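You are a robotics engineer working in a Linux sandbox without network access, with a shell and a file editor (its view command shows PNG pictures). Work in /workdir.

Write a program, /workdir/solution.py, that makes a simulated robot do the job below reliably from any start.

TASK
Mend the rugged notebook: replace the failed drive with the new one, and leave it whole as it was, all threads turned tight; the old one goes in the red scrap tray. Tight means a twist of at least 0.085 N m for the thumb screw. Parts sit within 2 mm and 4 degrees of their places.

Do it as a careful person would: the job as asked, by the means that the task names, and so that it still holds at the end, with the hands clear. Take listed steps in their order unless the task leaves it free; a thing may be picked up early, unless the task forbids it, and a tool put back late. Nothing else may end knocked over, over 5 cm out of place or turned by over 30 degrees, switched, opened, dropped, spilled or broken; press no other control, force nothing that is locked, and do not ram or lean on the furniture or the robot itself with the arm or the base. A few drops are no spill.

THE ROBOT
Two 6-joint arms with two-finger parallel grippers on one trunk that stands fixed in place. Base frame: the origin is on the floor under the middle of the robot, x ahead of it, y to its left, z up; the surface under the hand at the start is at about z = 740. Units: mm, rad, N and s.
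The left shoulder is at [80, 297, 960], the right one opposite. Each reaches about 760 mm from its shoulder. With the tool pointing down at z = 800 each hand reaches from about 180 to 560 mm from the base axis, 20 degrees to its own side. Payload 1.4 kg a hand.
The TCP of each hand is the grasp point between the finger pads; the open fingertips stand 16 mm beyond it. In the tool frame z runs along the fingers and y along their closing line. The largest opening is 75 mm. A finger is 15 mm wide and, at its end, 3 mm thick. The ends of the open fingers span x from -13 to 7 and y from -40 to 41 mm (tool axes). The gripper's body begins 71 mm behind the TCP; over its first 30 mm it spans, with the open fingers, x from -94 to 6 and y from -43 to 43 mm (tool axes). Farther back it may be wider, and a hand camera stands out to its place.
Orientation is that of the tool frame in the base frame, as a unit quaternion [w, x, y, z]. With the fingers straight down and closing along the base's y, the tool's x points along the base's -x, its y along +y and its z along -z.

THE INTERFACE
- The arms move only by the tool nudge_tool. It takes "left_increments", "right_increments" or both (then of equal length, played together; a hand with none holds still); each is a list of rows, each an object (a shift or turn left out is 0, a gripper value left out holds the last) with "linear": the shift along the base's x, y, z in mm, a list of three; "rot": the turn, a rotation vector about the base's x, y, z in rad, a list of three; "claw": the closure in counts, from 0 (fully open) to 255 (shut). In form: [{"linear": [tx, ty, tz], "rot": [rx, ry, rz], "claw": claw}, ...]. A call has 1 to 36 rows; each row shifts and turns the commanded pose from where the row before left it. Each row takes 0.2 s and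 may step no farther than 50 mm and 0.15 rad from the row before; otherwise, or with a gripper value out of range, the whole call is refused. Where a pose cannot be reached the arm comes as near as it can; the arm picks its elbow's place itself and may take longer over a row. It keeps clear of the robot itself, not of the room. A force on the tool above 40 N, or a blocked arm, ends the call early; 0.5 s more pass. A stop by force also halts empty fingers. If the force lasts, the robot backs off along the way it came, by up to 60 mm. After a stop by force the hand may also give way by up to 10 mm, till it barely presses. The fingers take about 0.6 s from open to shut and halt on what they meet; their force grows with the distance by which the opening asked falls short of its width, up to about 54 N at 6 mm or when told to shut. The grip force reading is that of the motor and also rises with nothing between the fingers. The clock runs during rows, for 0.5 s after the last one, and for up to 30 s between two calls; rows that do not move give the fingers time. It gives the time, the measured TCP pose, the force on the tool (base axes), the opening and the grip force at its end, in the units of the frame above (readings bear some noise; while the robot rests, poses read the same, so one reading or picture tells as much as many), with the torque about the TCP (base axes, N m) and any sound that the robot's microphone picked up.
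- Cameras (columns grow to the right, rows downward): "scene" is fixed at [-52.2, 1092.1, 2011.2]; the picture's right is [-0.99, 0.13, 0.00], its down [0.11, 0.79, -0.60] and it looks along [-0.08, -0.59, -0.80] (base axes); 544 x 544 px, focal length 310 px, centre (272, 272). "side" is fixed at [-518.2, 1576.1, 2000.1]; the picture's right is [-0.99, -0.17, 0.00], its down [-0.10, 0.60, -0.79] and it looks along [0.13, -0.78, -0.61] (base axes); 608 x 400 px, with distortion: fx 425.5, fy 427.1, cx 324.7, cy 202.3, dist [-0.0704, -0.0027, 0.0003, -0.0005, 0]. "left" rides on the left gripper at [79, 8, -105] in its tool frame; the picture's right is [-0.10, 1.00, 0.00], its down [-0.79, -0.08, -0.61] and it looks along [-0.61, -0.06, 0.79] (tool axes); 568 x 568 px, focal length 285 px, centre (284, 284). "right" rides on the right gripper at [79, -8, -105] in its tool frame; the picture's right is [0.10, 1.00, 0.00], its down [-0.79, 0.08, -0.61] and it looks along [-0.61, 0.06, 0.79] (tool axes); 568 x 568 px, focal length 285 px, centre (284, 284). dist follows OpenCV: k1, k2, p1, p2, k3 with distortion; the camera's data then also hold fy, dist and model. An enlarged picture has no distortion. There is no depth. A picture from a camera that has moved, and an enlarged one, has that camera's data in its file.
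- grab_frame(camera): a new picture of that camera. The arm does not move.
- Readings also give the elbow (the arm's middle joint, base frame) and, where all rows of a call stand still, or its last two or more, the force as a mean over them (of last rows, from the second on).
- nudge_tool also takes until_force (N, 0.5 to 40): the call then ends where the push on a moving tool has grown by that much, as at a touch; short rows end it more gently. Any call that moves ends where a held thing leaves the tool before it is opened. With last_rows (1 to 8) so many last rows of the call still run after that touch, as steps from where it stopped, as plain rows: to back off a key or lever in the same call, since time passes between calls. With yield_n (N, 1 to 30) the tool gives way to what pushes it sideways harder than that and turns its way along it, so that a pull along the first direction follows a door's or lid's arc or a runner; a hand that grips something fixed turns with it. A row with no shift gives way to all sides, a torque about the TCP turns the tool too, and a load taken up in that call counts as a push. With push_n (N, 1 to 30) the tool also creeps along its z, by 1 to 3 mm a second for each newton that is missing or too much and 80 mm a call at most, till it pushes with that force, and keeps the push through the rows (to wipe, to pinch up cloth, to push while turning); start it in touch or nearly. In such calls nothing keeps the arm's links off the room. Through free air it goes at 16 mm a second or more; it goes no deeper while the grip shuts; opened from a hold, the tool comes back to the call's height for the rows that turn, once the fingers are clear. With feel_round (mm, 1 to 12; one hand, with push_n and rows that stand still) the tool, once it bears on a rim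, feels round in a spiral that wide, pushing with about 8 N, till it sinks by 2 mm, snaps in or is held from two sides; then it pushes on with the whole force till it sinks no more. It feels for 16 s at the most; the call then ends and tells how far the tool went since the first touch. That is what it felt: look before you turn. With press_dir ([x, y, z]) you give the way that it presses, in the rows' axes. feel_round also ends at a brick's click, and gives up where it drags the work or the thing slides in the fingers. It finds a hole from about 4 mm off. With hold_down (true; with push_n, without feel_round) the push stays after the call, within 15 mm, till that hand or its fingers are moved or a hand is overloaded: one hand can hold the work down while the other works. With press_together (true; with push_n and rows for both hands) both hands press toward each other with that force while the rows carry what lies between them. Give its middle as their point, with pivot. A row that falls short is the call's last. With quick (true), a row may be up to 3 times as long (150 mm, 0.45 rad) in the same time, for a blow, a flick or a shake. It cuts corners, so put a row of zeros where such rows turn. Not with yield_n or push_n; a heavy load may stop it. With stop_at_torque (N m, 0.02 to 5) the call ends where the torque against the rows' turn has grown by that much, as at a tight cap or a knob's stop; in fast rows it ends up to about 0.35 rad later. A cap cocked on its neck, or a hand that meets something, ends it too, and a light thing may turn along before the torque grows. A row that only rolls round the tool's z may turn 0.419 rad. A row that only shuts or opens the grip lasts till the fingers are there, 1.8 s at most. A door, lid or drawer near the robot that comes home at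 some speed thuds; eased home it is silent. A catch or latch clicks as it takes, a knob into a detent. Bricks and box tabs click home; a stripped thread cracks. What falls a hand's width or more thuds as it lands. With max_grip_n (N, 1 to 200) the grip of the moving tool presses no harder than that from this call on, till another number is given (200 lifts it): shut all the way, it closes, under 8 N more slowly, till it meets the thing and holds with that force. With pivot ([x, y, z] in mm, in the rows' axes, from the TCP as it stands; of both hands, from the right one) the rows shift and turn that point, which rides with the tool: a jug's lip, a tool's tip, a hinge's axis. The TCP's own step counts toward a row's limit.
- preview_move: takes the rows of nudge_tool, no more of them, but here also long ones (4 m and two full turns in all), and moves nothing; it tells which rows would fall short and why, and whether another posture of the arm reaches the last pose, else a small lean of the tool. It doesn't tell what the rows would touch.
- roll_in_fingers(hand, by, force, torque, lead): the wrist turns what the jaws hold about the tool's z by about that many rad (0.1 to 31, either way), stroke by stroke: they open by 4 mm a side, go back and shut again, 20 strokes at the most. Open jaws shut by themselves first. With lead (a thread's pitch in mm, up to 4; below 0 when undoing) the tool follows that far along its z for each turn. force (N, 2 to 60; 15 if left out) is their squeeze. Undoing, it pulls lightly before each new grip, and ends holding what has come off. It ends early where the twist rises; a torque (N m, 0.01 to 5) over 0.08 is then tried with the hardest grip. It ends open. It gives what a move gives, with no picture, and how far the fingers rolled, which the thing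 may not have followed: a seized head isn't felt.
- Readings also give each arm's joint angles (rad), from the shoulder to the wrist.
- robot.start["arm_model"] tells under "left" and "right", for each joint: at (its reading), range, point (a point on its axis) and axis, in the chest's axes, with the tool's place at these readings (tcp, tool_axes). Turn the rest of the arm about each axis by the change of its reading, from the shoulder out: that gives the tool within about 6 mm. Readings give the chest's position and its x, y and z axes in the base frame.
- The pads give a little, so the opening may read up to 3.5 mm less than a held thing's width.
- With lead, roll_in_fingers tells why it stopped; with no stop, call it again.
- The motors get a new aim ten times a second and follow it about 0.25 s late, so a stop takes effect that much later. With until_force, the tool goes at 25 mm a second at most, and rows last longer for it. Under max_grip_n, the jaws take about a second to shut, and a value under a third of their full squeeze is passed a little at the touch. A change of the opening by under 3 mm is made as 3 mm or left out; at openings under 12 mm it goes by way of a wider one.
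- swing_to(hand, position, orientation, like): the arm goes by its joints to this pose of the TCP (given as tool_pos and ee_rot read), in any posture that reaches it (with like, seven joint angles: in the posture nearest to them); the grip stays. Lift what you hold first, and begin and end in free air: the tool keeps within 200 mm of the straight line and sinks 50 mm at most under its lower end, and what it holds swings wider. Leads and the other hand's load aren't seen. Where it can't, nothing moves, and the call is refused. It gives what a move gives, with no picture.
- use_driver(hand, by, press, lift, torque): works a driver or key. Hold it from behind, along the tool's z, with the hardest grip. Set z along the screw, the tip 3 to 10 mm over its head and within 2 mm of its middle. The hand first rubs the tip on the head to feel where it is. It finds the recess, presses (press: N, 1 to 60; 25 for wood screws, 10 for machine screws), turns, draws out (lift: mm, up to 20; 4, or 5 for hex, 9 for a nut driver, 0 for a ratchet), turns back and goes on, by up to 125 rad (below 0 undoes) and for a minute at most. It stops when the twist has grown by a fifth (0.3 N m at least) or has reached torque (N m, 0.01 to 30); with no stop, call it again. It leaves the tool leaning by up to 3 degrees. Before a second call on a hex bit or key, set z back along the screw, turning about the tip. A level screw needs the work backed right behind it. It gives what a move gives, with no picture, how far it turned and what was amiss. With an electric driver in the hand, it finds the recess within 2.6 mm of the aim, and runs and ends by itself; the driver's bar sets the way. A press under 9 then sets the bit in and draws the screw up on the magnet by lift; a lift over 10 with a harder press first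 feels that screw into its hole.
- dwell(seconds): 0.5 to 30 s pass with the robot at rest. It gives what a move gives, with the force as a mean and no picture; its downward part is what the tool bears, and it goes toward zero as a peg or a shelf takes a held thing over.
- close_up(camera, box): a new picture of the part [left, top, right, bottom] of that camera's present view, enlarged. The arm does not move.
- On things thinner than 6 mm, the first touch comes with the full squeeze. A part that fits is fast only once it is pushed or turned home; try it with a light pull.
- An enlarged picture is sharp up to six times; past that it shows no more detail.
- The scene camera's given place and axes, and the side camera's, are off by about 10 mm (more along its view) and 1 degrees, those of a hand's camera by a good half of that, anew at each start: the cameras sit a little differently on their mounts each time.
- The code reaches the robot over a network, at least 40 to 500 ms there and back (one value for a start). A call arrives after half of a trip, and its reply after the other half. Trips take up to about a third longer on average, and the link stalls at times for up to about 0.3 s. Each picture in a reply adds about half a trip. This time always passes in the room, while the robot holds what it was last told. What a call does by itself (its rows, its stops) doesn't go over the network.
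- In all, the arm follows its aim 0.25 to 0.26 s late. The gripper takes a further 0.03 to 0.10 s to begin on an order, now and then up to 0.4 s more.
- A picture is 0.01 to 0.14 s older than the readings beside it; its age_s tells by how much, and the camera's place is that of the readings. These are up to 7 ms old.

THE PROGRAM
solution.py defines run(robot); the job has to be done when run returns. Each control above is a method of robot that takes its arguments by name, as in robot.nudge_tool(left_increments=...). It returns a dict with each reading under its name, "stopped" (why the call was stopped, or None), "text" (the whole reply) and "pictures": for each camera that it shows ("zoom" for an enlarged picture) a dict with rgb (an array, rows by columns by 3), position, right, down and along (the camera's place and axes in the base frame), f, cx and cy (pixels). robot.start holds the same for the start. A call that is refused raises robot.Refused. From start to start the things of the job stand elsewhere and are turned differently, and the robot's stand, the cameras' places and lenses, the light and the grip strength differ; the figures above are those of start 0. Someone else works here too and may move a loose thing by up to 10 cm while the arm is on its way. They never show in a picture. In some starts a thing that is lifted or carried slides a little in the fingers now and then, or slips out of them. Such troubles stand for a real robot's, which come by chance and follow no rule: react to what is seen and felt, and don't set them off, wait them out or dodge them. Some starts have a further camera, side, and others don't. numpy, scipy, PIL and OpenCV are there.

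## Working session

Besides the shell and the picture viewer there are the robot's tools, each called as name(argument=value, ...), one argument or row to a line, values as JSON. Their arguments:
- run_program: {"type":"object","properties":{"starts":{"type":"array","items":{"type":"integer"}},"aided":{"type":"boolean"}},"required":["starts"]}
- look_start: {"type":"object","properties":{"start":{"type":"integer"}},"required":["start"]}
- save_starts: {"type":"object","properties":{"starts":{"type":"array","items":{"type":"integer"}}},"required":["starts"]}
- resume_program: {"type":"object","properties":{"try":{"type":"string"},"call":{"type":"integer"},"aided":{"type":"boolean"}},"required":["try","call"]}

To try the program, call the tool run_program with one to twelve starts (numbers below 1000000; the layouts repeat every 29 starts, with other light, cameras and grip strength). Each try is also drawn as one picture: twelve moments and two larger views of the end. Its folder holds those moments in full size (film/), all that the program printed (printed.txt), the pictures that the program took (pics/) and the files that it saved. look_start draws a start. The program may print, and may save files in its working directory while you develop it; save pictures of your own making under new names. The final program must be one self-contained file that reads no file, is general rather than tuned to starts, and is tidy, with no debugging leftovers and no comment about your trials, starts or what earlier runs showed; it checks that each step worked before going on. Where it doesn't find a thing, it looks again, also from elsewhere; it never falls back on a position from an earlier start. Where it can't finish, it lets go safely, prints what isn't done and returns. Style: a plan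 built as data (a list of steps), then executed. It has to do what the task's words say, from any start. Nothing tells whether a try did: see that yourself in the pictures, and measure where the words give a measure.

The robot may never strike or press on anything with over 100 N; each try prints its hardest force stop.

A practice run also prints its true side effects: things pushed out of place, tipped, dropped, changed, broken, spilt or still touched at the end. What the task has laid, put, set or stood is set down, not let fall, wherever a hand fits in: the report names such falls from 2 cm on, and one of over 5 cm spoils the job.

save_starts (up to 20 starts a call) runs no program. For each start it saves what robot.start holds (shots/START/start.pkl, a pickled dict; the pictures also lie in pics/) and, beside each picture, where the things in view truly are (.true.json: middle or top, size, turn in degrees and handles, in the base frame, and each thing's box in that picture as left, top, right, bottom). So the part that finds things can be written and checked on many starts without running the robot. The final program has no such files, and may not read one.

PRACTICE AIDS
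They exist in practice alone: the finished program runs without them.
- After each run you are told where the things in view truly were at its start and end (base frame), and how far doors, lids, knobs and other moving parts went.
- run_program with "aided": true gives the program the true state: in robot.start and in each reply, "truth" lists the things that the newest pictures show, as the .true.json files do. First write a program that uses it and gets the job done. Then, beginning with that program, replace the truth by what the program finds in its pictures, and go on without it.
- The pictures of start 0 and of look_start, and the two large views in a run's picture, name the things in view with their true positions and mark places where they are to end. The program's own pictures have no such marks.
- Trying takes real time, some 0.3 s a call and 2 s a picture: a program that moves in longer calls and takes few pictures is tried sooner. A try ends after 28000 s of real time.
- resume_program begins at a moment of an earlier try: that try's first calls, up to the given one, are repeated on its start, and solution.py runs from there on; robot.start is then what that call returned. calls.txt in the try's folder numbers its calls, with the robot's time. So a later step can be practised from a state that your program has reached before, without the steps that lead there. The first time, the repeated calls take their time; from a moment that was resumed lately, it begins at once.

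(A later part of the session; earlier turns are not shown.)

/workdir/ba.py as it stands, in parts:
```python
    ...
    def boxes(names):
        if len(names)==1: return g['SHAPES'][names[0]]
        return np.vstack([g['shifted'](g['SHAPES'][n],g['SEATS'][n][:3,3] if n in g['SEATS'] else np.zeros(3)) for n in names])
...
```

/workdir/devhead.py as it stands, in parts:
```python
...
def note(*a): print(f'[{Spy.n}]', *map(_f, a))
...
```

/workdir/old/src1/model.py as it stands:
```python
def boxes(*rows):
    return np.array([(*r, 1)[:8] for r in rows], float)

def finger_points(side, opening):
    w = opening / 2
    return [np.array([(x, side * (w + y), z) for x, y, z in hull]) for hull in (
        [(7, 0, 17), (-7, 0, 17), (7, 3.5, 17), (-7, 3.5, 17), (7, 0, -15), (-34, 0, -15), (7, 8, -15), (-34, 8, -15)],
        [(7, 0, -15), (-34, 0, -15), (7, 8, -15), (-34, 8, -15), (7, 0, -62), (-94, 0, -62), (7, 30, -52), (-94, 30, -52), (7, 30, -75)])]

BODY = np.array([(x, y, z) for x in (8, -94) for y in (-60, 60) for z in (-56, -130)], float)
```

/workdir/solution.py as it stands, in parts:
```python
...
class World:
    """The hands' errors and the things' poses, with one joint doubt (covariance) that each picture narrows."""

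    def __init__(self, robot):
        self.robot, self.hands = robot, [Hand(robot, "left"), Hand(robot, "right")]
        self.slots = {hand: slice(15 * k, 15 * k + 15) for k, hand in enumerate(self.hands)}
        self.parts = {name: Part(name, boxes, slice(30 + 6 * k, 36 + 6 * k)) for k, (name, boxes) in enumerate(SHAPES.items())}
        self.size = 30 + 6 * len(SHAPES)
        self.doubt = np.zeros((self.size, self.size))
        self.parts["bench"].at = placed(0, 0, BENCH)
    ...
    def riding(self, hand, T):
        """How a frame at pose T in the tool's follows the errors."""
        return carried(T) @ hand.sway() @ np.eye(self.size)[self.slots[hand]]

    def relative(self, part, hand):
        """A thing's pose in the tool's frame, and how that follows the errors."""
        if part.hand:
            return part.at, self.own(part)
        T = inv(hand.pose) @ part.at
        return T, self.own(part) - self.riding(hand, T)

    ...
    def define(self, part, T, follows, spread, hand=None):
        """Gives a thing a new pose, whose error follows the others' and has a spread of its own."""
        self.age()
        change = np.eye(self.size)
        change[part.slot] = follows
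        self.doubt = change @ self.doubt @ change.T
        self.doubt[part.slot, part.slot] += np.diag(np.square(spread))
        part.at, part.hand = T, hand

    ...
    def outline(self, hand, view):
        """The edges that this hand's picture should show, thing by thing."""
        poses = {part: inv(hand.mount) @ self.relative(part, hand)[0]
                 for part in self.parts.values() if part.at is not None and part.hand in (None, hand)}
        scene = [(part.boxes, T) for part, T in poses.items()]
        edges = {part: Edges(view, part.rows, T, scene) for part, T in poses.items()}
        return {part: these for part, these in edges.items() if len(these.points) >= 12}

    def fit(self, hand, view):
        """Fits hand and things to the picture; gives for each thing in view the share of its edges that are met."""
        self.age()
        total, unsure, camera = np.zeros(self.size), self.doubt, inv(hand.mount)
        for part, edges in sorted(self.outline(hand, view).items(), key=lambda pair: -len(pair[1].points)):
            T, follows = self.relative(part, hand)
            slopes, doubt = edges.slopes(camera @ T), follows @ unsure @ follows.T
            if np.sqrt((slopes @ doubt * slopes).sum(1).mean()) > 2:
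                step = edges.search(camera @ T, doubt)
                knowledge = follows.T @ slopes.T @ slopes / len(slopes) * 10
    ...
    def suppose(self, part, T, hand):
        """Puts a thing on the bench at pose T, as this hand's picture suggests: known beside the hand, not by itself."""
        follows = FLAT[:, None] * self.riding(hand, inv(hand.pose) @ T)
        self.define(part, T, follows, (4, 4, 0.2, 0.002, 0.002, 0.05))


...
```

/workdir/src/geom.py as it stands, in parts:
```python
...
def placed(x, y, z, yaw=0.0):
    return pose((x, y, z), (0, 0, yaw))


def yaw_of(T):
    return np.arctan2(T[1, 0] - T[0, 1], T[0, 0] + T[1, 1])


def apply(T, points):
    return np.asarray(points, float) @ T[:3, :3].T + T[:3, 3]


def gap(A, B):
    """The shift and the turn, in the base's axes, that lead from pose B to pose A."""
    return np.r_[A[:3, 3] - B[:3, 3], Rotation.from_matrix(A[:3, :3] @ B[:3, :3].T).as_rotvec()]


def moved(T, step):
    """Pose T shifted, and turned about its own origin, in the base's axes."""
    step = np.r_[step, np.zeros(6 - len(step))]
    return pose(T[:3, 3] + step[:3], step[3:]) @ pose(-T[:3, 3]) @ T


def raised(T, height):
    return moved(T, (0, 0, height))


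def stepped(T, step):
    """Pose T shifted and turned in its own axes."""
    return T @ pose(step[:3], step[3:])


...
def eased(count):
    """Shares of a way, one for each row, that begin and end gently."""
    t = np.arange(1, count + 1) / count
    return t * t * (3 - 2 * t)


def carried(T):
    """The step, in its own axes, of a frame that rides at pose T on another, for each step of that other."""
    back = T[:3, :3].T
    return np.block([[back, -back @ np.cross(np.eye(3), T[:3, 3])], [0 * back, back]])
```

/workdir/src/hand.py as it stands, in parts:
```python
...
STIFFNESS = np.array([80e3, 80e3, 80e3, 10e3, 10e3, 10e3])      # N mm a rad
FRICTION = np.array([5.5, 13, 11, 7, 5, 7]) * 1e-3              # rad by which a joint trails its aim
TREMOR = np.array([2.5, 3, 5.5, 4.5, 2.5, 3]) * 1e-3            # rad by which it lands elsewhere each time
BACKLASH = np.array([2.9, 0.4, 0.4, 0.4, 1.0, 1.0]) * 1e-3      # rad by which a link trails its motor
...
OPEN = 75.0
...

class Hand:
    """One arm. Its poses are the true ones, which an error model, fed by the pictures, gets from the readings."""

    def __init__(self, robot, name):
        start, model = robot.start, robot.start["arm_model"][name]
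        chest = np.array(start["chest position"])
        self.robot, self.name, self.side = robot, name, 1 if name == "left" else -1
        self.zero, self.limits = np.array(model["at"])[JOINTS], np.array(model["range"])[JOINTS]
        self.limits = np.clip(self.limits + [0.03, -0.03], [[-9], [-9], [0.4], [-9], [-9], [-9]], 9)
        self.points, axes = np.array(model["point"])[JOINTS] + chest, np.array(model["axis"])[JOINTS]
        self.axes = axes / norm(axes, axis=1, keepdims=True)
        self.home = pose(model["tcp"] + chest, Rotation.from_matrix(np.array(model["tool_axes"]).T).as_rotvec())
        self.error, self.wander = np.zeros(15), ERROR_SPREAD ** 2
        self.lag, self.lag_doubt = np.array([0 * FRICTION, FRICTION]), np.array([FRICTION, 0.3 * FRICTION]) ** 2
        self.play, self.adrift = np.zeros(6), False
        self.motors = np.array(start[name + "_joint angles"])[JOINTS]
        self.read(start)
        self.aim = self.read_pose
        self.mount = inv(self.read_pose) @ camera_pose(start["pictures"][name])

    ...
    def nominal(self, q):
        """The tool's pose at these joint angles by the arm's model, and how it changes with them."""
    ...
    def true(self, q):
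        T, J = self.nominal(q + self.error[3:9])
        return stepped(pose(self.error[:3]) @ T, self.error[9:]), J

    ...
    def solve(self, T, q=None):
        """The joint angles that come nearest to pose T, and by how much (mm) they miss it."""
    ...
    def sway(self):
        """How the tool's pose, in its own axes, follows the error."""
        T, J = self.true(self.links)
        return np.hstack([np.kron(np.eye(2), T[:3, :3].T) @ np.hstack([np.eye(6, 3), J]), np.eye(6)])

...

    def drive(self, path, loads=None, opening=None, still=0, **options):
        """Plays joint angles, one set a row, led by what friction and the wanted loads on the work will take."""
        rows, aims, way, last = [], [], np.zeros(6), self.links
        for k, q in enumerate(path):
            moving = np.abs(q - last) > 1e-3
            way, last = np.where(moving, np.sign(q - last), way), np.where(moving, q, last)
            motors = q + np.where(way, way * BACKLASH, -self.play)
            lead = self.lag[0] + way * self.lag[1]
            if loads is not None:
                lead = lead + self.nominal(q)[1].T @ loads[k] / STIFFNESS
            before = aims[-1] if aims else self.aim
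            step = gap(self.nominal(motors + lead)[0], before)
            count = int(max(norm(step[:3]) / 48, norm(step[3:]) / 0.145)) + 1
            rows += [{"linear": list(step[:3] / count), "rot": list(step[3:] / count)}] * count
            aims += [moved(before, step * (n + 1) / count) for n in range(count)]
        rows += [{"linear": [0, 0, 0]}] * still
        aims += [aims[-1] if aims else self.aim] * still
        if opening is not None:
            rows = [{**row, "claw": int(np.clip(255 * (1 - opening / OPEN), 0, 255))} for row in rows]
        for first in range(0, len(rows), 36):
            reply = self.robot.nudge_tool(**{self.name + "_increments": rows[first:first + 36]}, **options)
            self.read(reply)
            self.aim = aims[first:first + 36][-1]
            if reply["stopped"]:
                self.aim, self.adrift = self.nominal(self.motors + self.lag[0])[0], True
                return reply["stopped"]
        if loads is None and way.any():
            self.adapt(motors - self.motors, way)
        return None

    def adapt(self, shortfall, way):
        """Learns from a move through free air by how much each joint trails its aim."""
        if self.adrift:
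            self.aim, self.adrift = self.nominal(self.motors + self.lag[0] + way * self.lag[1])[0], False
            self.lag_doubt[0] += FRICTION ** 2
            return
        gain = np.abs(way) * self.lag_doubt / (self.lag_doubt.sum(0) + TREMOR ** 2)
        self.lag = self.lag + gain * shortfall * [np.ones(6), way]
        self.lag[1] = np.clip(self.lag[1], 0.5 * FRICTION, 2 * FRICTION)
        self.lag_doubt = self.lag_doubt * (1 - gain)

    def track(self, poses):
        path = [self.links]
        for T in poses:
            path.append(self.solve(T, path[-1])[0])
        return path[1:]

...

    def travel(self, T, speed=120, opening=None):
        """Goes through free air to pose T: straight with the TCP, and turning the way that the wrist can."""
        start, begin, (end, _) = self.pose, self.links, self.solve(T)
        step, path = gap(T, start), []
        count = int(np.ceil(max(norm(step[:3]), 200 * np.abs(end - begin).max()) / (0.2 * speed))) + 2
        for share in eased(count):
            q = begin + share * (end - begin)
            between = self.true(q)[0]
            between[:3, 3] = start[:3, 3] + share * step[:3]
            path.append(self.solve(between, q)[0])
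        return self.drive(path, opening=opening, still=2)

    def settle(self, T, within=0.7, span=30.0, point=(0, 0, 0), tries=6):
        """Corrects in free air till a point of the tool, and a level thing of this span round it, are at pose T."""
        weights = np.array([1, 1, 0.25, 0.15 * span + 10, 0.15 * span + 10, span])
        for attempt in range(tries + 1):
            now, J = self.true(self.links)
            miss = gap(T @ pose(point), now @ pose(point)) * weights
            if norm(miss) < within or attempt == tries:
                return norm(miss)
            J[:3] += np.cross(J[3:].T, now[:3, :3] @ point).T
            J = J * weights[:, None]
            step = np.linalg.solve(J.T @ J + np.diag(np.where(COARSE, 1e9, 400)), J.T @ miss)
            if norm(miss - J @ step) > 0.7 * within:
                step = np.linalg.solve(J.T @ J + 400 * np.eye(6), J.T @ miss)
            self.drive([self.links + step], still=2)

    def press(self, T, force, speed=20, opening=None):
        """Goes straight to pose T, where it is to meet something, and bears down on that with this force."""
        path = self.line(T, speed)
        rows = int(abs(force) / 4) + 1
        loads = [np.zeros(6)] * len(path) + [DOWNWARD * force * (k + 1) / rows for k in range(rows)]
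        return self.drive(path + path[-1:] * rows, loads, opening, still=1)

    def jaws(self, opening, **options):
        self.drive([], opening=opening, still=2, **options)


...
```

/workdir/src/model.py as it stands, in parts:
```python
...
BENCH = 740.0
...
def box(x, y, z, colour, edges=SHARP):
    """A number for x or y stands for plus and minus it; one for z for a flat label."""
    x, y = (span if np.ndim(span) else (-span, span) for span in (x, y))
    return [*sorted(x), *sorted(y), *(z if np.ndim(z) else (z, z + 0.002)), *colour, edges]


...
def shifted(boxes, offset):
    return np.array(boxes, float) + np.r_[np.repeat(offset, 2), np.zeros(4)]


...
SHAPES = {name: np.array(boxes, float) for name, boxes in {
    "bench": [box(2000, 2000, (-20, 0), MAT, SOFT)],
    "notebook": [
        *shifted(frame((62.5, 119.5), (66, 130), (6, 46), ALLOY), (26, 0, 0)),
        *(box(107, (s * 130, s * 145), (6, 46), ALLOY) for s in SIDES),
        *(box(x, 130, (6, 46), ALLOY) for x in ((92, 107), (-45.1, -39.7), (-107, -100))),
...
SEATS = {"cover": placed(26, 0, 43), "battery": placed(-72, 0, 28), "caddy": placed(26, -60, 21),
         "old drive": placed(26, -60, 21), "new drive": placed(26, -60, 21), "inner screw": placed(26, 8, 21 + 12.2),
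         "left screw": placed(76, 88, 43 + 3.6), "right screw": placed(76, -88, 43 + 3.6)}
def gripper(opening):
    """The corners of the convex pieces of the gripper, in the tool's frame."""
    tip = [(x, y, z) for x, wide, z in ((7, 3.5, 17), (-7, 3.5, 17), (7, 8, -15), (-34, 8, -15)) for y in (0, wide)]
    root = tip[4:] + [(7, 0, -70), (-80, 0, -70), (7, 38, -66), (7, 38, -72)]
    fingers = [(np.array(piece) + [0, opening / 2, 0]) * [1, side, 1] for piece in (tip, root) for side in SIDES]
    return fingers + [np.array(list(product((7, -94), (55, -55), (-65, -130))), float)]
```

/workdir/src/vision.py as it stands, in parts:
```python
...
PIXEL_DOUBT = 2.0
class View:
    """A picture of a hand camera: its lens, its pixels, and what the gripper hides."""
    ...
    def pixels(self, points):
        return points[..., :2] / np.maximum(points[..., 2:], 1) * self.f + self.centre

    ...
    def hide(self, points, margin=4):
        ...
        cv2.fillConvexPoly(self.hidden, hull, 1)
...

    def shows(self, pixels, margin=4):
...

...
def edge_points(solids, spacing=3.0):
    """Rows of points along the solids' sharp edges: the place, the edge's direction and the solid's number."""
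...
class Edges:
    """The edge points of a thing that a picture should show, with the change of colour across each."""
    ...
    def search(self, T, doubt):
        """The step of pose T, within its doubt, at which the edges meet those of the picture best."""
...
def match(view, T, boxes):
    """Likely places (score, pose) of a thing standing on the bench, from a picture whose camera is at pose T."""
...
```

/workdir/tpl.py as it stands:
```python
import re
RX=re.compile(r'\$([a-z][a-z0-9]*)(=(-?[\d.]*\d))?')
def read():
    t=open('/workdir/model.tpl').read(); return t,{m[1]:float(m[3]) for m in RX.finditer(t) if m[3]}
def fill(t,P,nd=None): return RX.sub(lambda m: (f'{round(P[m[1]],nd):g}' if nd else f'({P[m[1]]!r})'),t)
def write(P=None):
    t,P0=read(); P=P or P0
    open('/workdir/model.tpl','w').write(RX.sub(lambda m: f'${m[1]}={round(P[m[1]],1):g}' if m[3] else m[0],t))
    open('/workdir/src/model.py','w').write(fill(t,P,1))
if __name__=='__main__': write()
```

View /tmp/a.png

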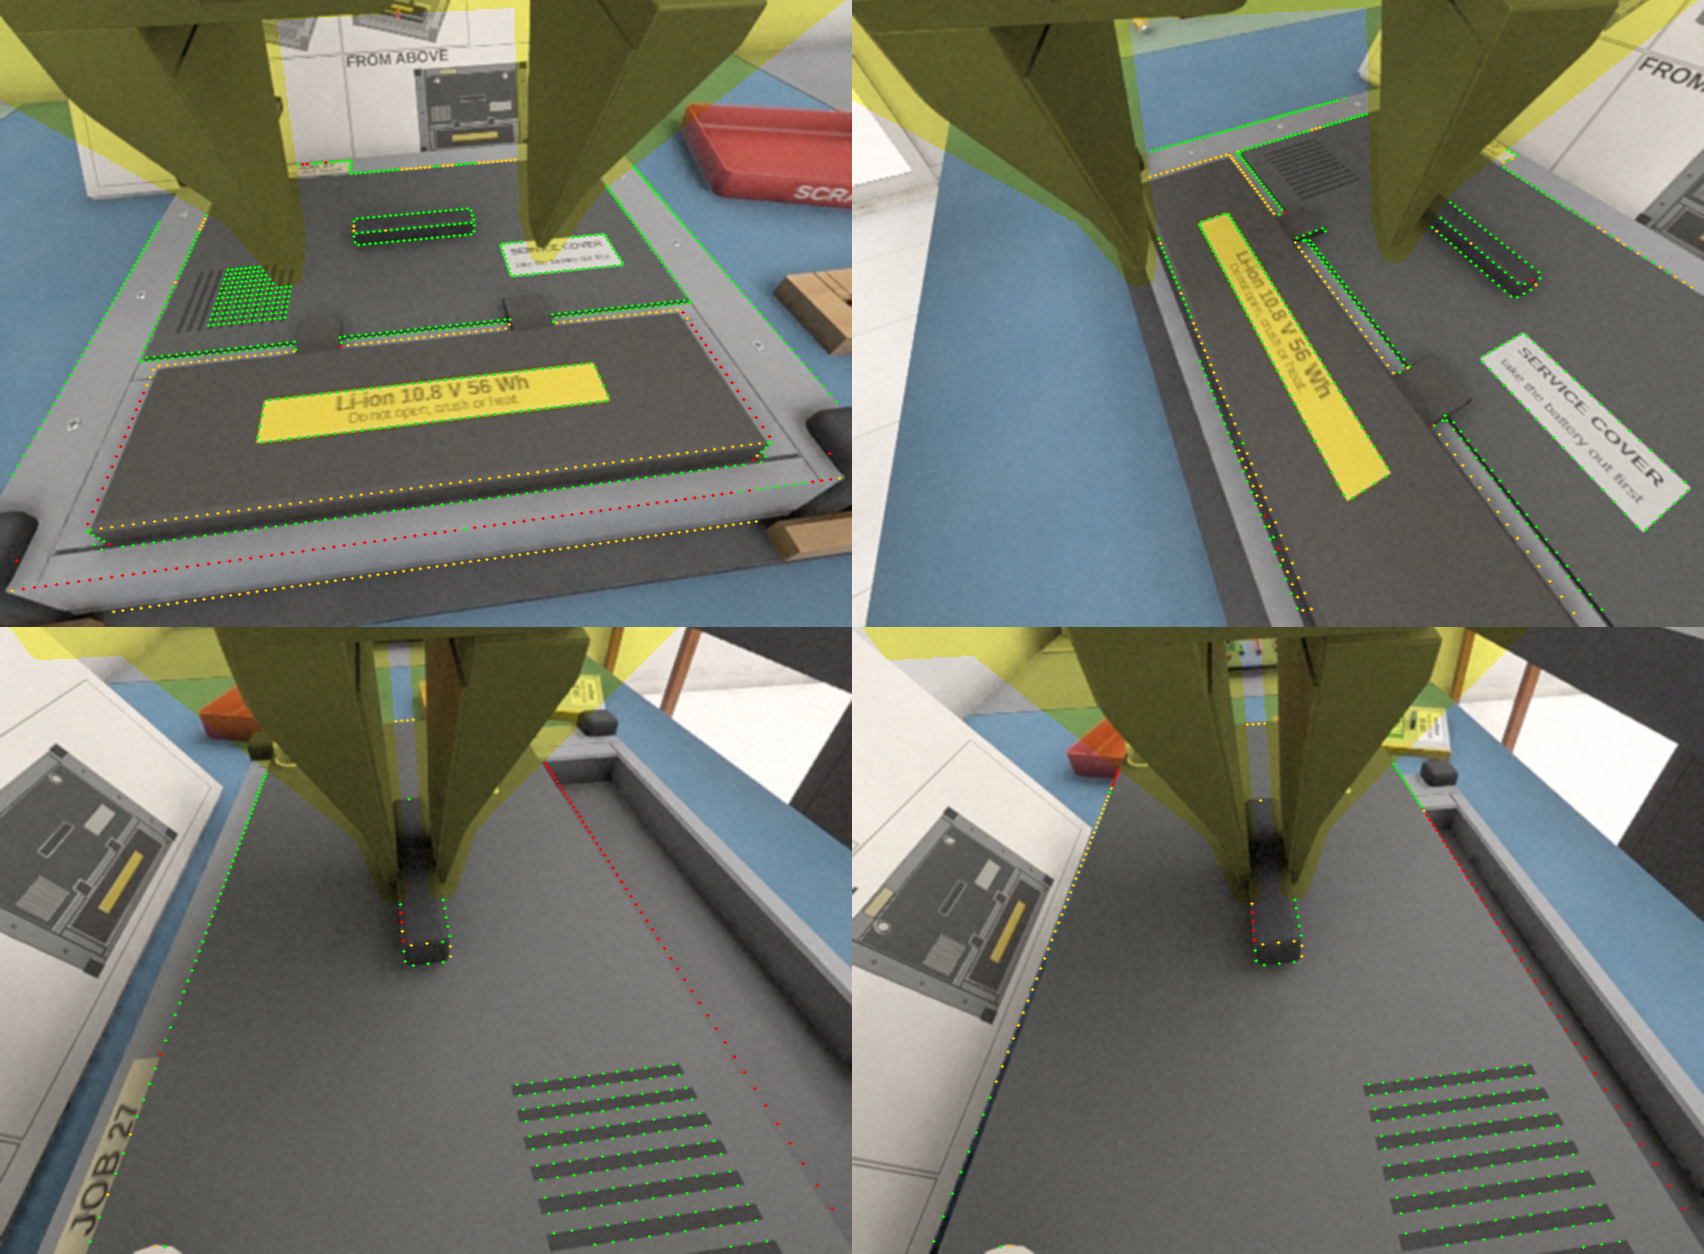

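```bash
cd /workdir && python - <<'EOF'
t=open('model.tpl').read()
t=t.replace("*(box(($vx0=-49.5, $vx1=-13.5), ($vy0=62 + $vp=4.5 * k, $vy1=64 + $vp * k), $ch, (32, 33, 34)) for k in range(8)),","*(box((-49.5, -13.5), (y, y + 2), $ch, (32, 33, 34)) for y in (62, 66.5, 71, 75.5)),")
open('model.tpl','w').write(t)

h=open('src/hand.py').read()
a=h.index("    def drive(self"); b=h.index("    def track(self")
h=h[:a]+'''    def drive(self, path, loads=None, opening=None, still=0, **options):
        """Sets the jaws, then plays joint angles, one set a row, led by what friction and the loads on the work take."""
        rows, aims, way, last = [], [self.aim], np.zeros(6), self.links
        if opening is not None:
            rows, aims = [{"claw": int(np.clip(255 * (1 - opening / OPEN), 0, 255))}], aims * 2
        for k, q in enumerate(path):
            moving = np.abs(q - last) > 1e-3
            way, last = np.where(moving, np.sign(q - last), way), np.where(moving, q, last)
            motors = q + np.where(way, way * BACKLASH, -self.play)
            lead = self.lag[0] + way * self.lag[1]
            if loads is not None:
                lead = lead + self.nominal(q)[1].T @ loads[k] / STIFFNESS
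            step = gap(self.nominal(motors + lead)[0], aims[-1])
            count = int(max(norm(step[:3]) / 48, norm(step[3:]) / 0.145)) + 1
            rows += [{"linear": list(step[:3] / count), "rot": list(step[3:] / count)}] * count
            aims += [moved(aims[-1], step * (n + 1) / count) for n in range(count)]
        rows += [{"linear": [0, 0, 0]}] * still
        aims += aims[-1:] * still
        self.heard = ""
        for first in range(0, len(rows), 36):
            reply = self.robot.nudge_tool(**{self.name + "_increments": rows[first:first + 36]}, **options)
            self.read(reply)
            self.aim, self.heard = aims[first:first + 37][-1], self.heard + reply.get("heard", "")
            if reply["stopped"]:
                for hand in (self, self.other):
                    hand.read(reply)
                    hand.aim, hand.adrift = hand.nominal(hand.motors + hand.lag[0])[0], True
                raise Stopped(reply["stopped"])
        if loads is None and way.any():
            self.adapt(motors - self.motors, way)

    def adapt(self, shortfall, way):
        """Learns from a move through free air by how much each joint trails its aim."""
        doubt = self.lag_doubt.sum(0) + TREMOR ** 2
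        if self.adrift:
            self.aim, self.adrift = self.nominal(self.motors + self.lag[0] + way * self.lag[1])[0], False
            self.lag_doubt[0] += FRICTION ** 2
        elif (shortfall ** 2 > 36 * doubt).any():
            note("blocked", shortfall * 1e3)
            self.adrift = True
        else:
            gain = np.abs(way) * self.lag_doubt / doubt
            self.lag = self.lag + gain * shortfall * [np.ones(6), way]
            self.lag[1] = np.clip(self.lag[1], 0.5 * FRICTION, 2 * FRICTION)
            self.lag_doubt = self.lag_doubt * (1 - gain)

'''+h[b:]
a=h.index("    def travel(self"); b=h.index("    def settle(self")
h=h[:a]+'''    def travel(self, *poses, speed=120, opening=None):
        """Goes through free air from pose to pose: straight with the TCP, and turning the way that the wrist can."""
        path = [self.links]
        for T in poses:
            begin, end = path[-1], self.solve(T)[0]
            start, goal = self.true(begin)[0][:3, 3], T[:3, 3]
            for share in eased(int(max(norm(goal - start), 200 * np.abs(end - begin).max()) / (0.2 * speed)) + 3):
                q = begin + share * (end - begin)
                between = self.true(q)[0]
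                between[:3, 3] = start + share * (goal - start)
                path.append(self.solve(between, q)[0])
        self.drive(path[1:], opening=opening, still=2)

'''+h[b:]
h=h.replace('''        return self.drive(path + path[-1:] * rows, loads, opening, still=1)

    def jaws(self, opening, **options):
        self.drive([], opening=opening, still=2, **options)
''','''        self.drive(path + path[-1:] * rows, loads, opening, still=2)

    def jaws(self, opening, grip=200):
        self.drive([], opening=opening, still=2, max_grip_n=grip)

    def reaches(self, T):
        """Whether pose T is in reach, with the hand and its camera clear of the trunk."""
        return T[0, 3] > 247 and (T @ self.mount)[0, 3] > 195 and self.solve(T)[1] < 0.3
''')
h=h.replace('''class Hand:
''','''class Stopped(Trouble):
    """A move has ended early."""


class Hand:
''')
h=h.replace("self.play, self.adrift = np.zeros(6), False","self.play, self.adrift, self.other, self.heard = np.zeros(6), False, None, \"\"")
open('src/hand.py','w').write(h)
EOF
python tpl.py
cat > src/world.py <<'EOF'
# ---------------------------------------------------------------- what is known of the hands and the things

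FLAT = np.array([1, 1, 0, 0, 0, 1])
MET = 0.4       # the least share of a thing's edges that a picture has to bear out


class Part:
    def __init__(self, name, boxes, slot):
        self.name, self.boxes, self.rows, self.slot = name, boxes, edge_points(boxes), slot
        self.at = None                          # its pose: in the tool's frame while a hand holds it
        self.hand, self.base = None, None       # what holds it, or what it rests on

    @property
    def pose(self):
        return self.hand.pose @ self.at if self.hand else self.at

    @property
    def corners(self):
        return np.array(list(product(*((self.boxes[:, k].min(), self.boxes[:, k + 1].max()) for k in (0, 2)), [0])))


class World:
    """The hands' errors and the things' poses, with one joint doubt (covariance) that each picture narrows."""

    def __init__(self, robot):
        self.robot = robot
        self.hands = self.left, self.right = Hand(robot, "left"), Hand(robot, "right")
        self.left.other, self.right.other = self.right, self.left
        self.slots = {hand: slice(15 * k, 15 * k + 15) for k, hand in enumerate(self.hands)}
        self.parts = {name: Part(name, boxes, slice(30 + 6 * k, 36 + 6 * k)) for k, (name, boxes) in enumerate(SHAPES.items())}
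        self.size = 30 + 6 * len(SHAPES)
        self.doubt = np.zeros((self.size, self.size))
        self.bench, self.notebook = self.parts["bench"], self.parts["notebook"]
        self.bench.at = placed(0, 0, BENCH)

    def own(self, part):
        return np.eye(self.size)[part.slot]

    def riding(self, hand, T):
        """How a frame at pose T in the tool's follows the errors."""
        return carried(T) @ hand.sway() @ np.eye(self.size)[self.slots[hand]]

    def relative(self, part, hand):
        """A thing's pose in the tool's frame, and how that follows the errors."""
        if part.hand:
            return part.at, self.own(part)
        T = inv(hand.pose) @ part.at
        return T, self.own(part) - self.riding(hand, T)

    def age(self):
        for hand, slot in self.slots.items():
            self.doubt[slot, slot] += np.diag(hand.wander)
            hand.wander = np.zeros(15)

    def define(self, part, T, follows, spread, holder):
        """Gives a thing a new pose, whose error follows the others' and has a spread of its own."""
        self.age()
        change = np.eye(self.size)
        change[part.slot] = follows
        self.doubt = change @ self.doubt @ change.T
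        self.doubt[part.slot, part.slot] += np.diag(np.square(spread))
        part.at, part.hand, part.base = (T, holder, None) if holder in self.hands else (T, None, holder)

    def seat(self, part, rise=0.0, spread=(0.8, 0.8, 0.3, 0.003, 0.003, 0.008)):
        """Takes a thing to be at its place in the notebook."""
        T = raised(SEATS[part.name], rise)
        self.define(part, self.notebook.at @ T, carried(T) @ self.own(self.notebook), spread, self.notebook)

    def attach(self, part, hand):
        self.define(part, *self.relative(part, hand), (1.0, 1.0, 1.0, 0.015, 0.015, 0.015), hand)

    def rest(self, part, base, height):
        """A held thing now rests on another."""
        T = inv(base.at) @ part.pose
        T = placed(*T[:2, 3], height, yaw_of(T))
        follows = np.where(FLAT[:, None], self.own(part) + self.riding(part.hand, part.at), carried(T) @ self.own(base))
        self.define(part, base.at @ T, follows, (1.5, 1.5, 0.3, 0.003, 0.003, 0.02), base)

    def suppose(self, part, T, hand):
        """Puts a thing on the bench at pose T, as this hand's picture suggests: known beside the hand, not by itself."""
        follows = FLAT[:, None] * self.riding(hand, inv(hand.pose) @ T)
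        self.define(part, T, follows, (4, 4, 0.2, 0.002, 0.002, 0.05), self.bench)

    def loosen(self, part, shift):
        """Allows for a thing, with all that rests on it, to have moved by about so many mm."""
        follows = np.zeros((self.size, 6))
        for other in self.parts.values():
            if other.at is not None and part in (other, other.base):
                follows[other.slot] = carried(inv(part.at) @ other.at)
        spread = shift * np.repeat([1, 1 / np.abs(part.corners).max()], 3) * (1 if part.hand else 0.1 + 0.9 * FLAT)
        self.doubt = self.doubt + follows * spread ** 2 @ follows.T

    def shift(self, step):
        for hand, slot in self.slots.items():
            hand.error = hand.error + step[slot]
        for part in self.parts.values():
            if part.at is not None:
                part.at = stepped(part.at, step[part.slot])

    def snapshot(self):
        self.age()
        return (self.doubt.copy(), [hand.error for hand in self.hands],
                [(part.at, part.hand, part.base) for part in self.parts.values()])

    def restore(self, snapshot):
        self.doubt = snapshot[0].copy()
        for hand, error in zip(self.hands, snapshot[1]):
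            hand.error = error
        for part, state in zip(self.parts.values(), snapshot[2]):
            part.at, part.hand, part.base = state

    # -- pictures

    def view(self, hand):
        view = View(self.robot.grab_frame(camera=hand.name)["pictures"][hand.name])
        for piece in gripper(hand.opening):
            view.hide(apply(inv(hand.mount), piece), 5)
        return view

    def outline(self, hand, view, without=()):
        """The edges that this hand's picture should show, thing by thing."""
        poses = {part: inv(hand.mount) @ self.relative(part, hand)[0]
                 for part in self.parts.values() if part.at is not None and part.hand in (None, hand)}
        scene = [(part.boxes, T) for part, T in poses.items()]
        edges = {part: Edges(view, part.rows, T, scene) for part, T in poses.items() if part not in without}
        return {part: these for part, these in edges.items() if len(these.points) >= 12}

    def fit(self, hand, view, without=()):
        """Fits hand and things to the picture; gives for each thing in view the share of its edges that are met."""
        self.age()
        total, unsure, camera = np.zeros(self.size), self.doubt, inv(hand.mount)
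        for part, edges in sorted(self.outline(hand, view, without).items(), key=lambda pair: -len(pair[1].points)):
            T, follows = self.relative(part, hand)
            slopes, doubt = edges.slopes(camera @ T), follows @ unsure @ follows.T
            if np.sqrt((slopes @ doubt * slopes).sum(1).mean()) > 2:
                step = edges.search(camera @ T, doubt)
                knowledge = follows.T @ slopes.T @ slopes / len(slopes) * 10
                unsure = np.linalg.solve(np.eye(self.size) + unsure @ knowledge @ follows, unsure)
                self.shift(unsure @ knowledge @ step)
                total += unsure @ knowledge @ step
        for reaches in ((5, 4, 3), (2, 2)):
            outline = self.outline(hand, view, without)
            if not outline:
                return {}
            for reach in reaches:
                misses, own_slopes, slopes = [], [], []
                for part, edges in outline.items():
                    T, follows = self.relative(part, hand)
                    miss, slope = edges.misses(camera @ T, reach)
                    misses.append(miss)
                    own_slopes.append(slope)
                    slopes.append(slope @ follows)
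                found = np.isfinite(np.concatenate(misses))
                miss, slope, step = np.concatenate(misses)[found], np.concatenate(slopes)[found], np.zeros(self.size)
                for width in (reach, reach / 2, reach / 4):
                    weighted = slope.T / (1 + ((miss - slope @ step) / max(width, 0.5)) ** 2) ** 2 / PIXEL_DOUBT ** 2
                    doubt = np.linalg.solve(np.eye(self.size) + self.doubt @ weighted @ slope, self.doubt)
                    step = doubt @ weighted @ (miss + slope @ total) - total
                self.shift(step)
                total += step
        self.doubt = (doubt + doubt.T) / 2
        return {part: share_met(np.abs(miss - slope @ step) < 1.2, own[:, :2])
                for part, miss, slope, own in zip(outline, misses, slopes, own_slopes)}

    def look(self, hand, *needed):
        """Narrows the doubt by a new picture; tells whether it shows the needed things about where they should be."""
        view = self.view(hand)
        for part in self.parts.values():
            if part.hand is hand:
                self.loosen(part, 0.5)
        before = self.snapshot()
        met = self.fit(hand, view)
        note("look", met)
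        astray = [part for part in met if met[part] < MET and (part in needed or part.hand)]
        if astray:
            self.restore(before)
            for part in astray:
                self.loosen(part, 4)
            loosened = self.snapshot()
            again = self.fit(hand, view)
            note("  loosened", again)
            if all(again.get(part, 0) > MET + 0.1 for part in astray):
                met, before = again, loosened
        astray = [part for part in met if met[part] < MET]
        if astray:
            self.restore(before)
            met = self.fit(hand, view, astray)
            note("  without", met)
        return all(met.get(part, 0) >= MET for part in needed)

    def spot(self, part, hand, view):
        """Looks for a thing anywhere on the bench in this picture; tells whether it is there."""
        before, best, guesses = self.snapshot(), (MET + 0.1, None), []
        riders = [other for other in self.parts.values() if other.base is part]
        places = [inv(part.at) @ other.at for other in riders]
        sketch = [part.boxes[part.boxes[:, 1] < 150], *(shifted(other.boxes, T[:3, 3]) for other, T in zip(riders, places))]
        for score, T in match(view, hand.pose @ hand.mount, np.vstack(sketch)):
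            if len(guesses) < 3 and all(norm(gap(T, other) * [1, 1, 1, 1, 1, 60]) > 25 for other in guesses):
                guesses.append(T)
                self.suppose(part, T, hand)
                for other, place in zip(riders, places):
                    self.define(other, T @ place, carried(place) @ self.own(part), (0.8, 0.8, 0.3, 0.003, 0.003, 0.008), part)
                met = self.fit(hand, view)
                note("guess", part.name, score, T[:2, 3], yaw_of(T), met)
                best = max(best, (min(met.get(part, 0), 2 * score), self.snapshot()), key=lambda pair: pair[0])
                self.restore(before)
        self.restore(best[1] or before)
        return best[1] is not None

    def room(self, hand, view, half):
        """Places on the bench, square with the notebook, and how far the bare mat reaches beyond a rectangle on each."""
        cells = np.arange(-600.0, 600.0, 4.0)
        points = apply(self.notebook.at, np.dstack([*np.meshgrid(cells, cells, indexing="ij"), np.zeros((len(cells),) * 2)]))
        at = apply(inv(hand.pose @ hand.mount), points)
        colours = np.log(view.colours(view.pixels(at)) + 8)
        bare = view.shows(view.pixels(at)) & (at[..., 2] > 20) & (colours[..., 2] - colours[..., 0] > 0.22)
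        for part in self.parts.values():
            if part.base is self.bench:
                solid = part.boxes[part.boxes[:, 1] < 150]
                local = apply(inv(part.at), points)[..., :2]
                bare &= ((local < solid[:, 0:4:2].min(0)) | (local > solid[:, 1:4:2].max(0))).any(-1)
        bare = cv2.erode(bare.astype(np.uint8), np.ones([int(side) // 4 * 2 + 1 for side in half], np.uint8))
        return points.reshape(-1, 3), 4 * cv2.distanceTransform(bare, cv2.DIST_L2, 5).ravel()


def share_met(met, slopes):
    """The share of a thing's edge points that are met, among those that tell of the direction that fits worst."""
    slopes = slopes / (norm(slopes, axis=1, keepdims=True) + 0.3)
    shares = np.linalg.solve(slopes.T @ slopes + 8 * np.eye(2), slopes.T * met @ slopes + 8 * met.mean() * np.eye(2))
    return np.linalg.eigvals(shares).real.min()
EOF
```

```text
(no output)
```

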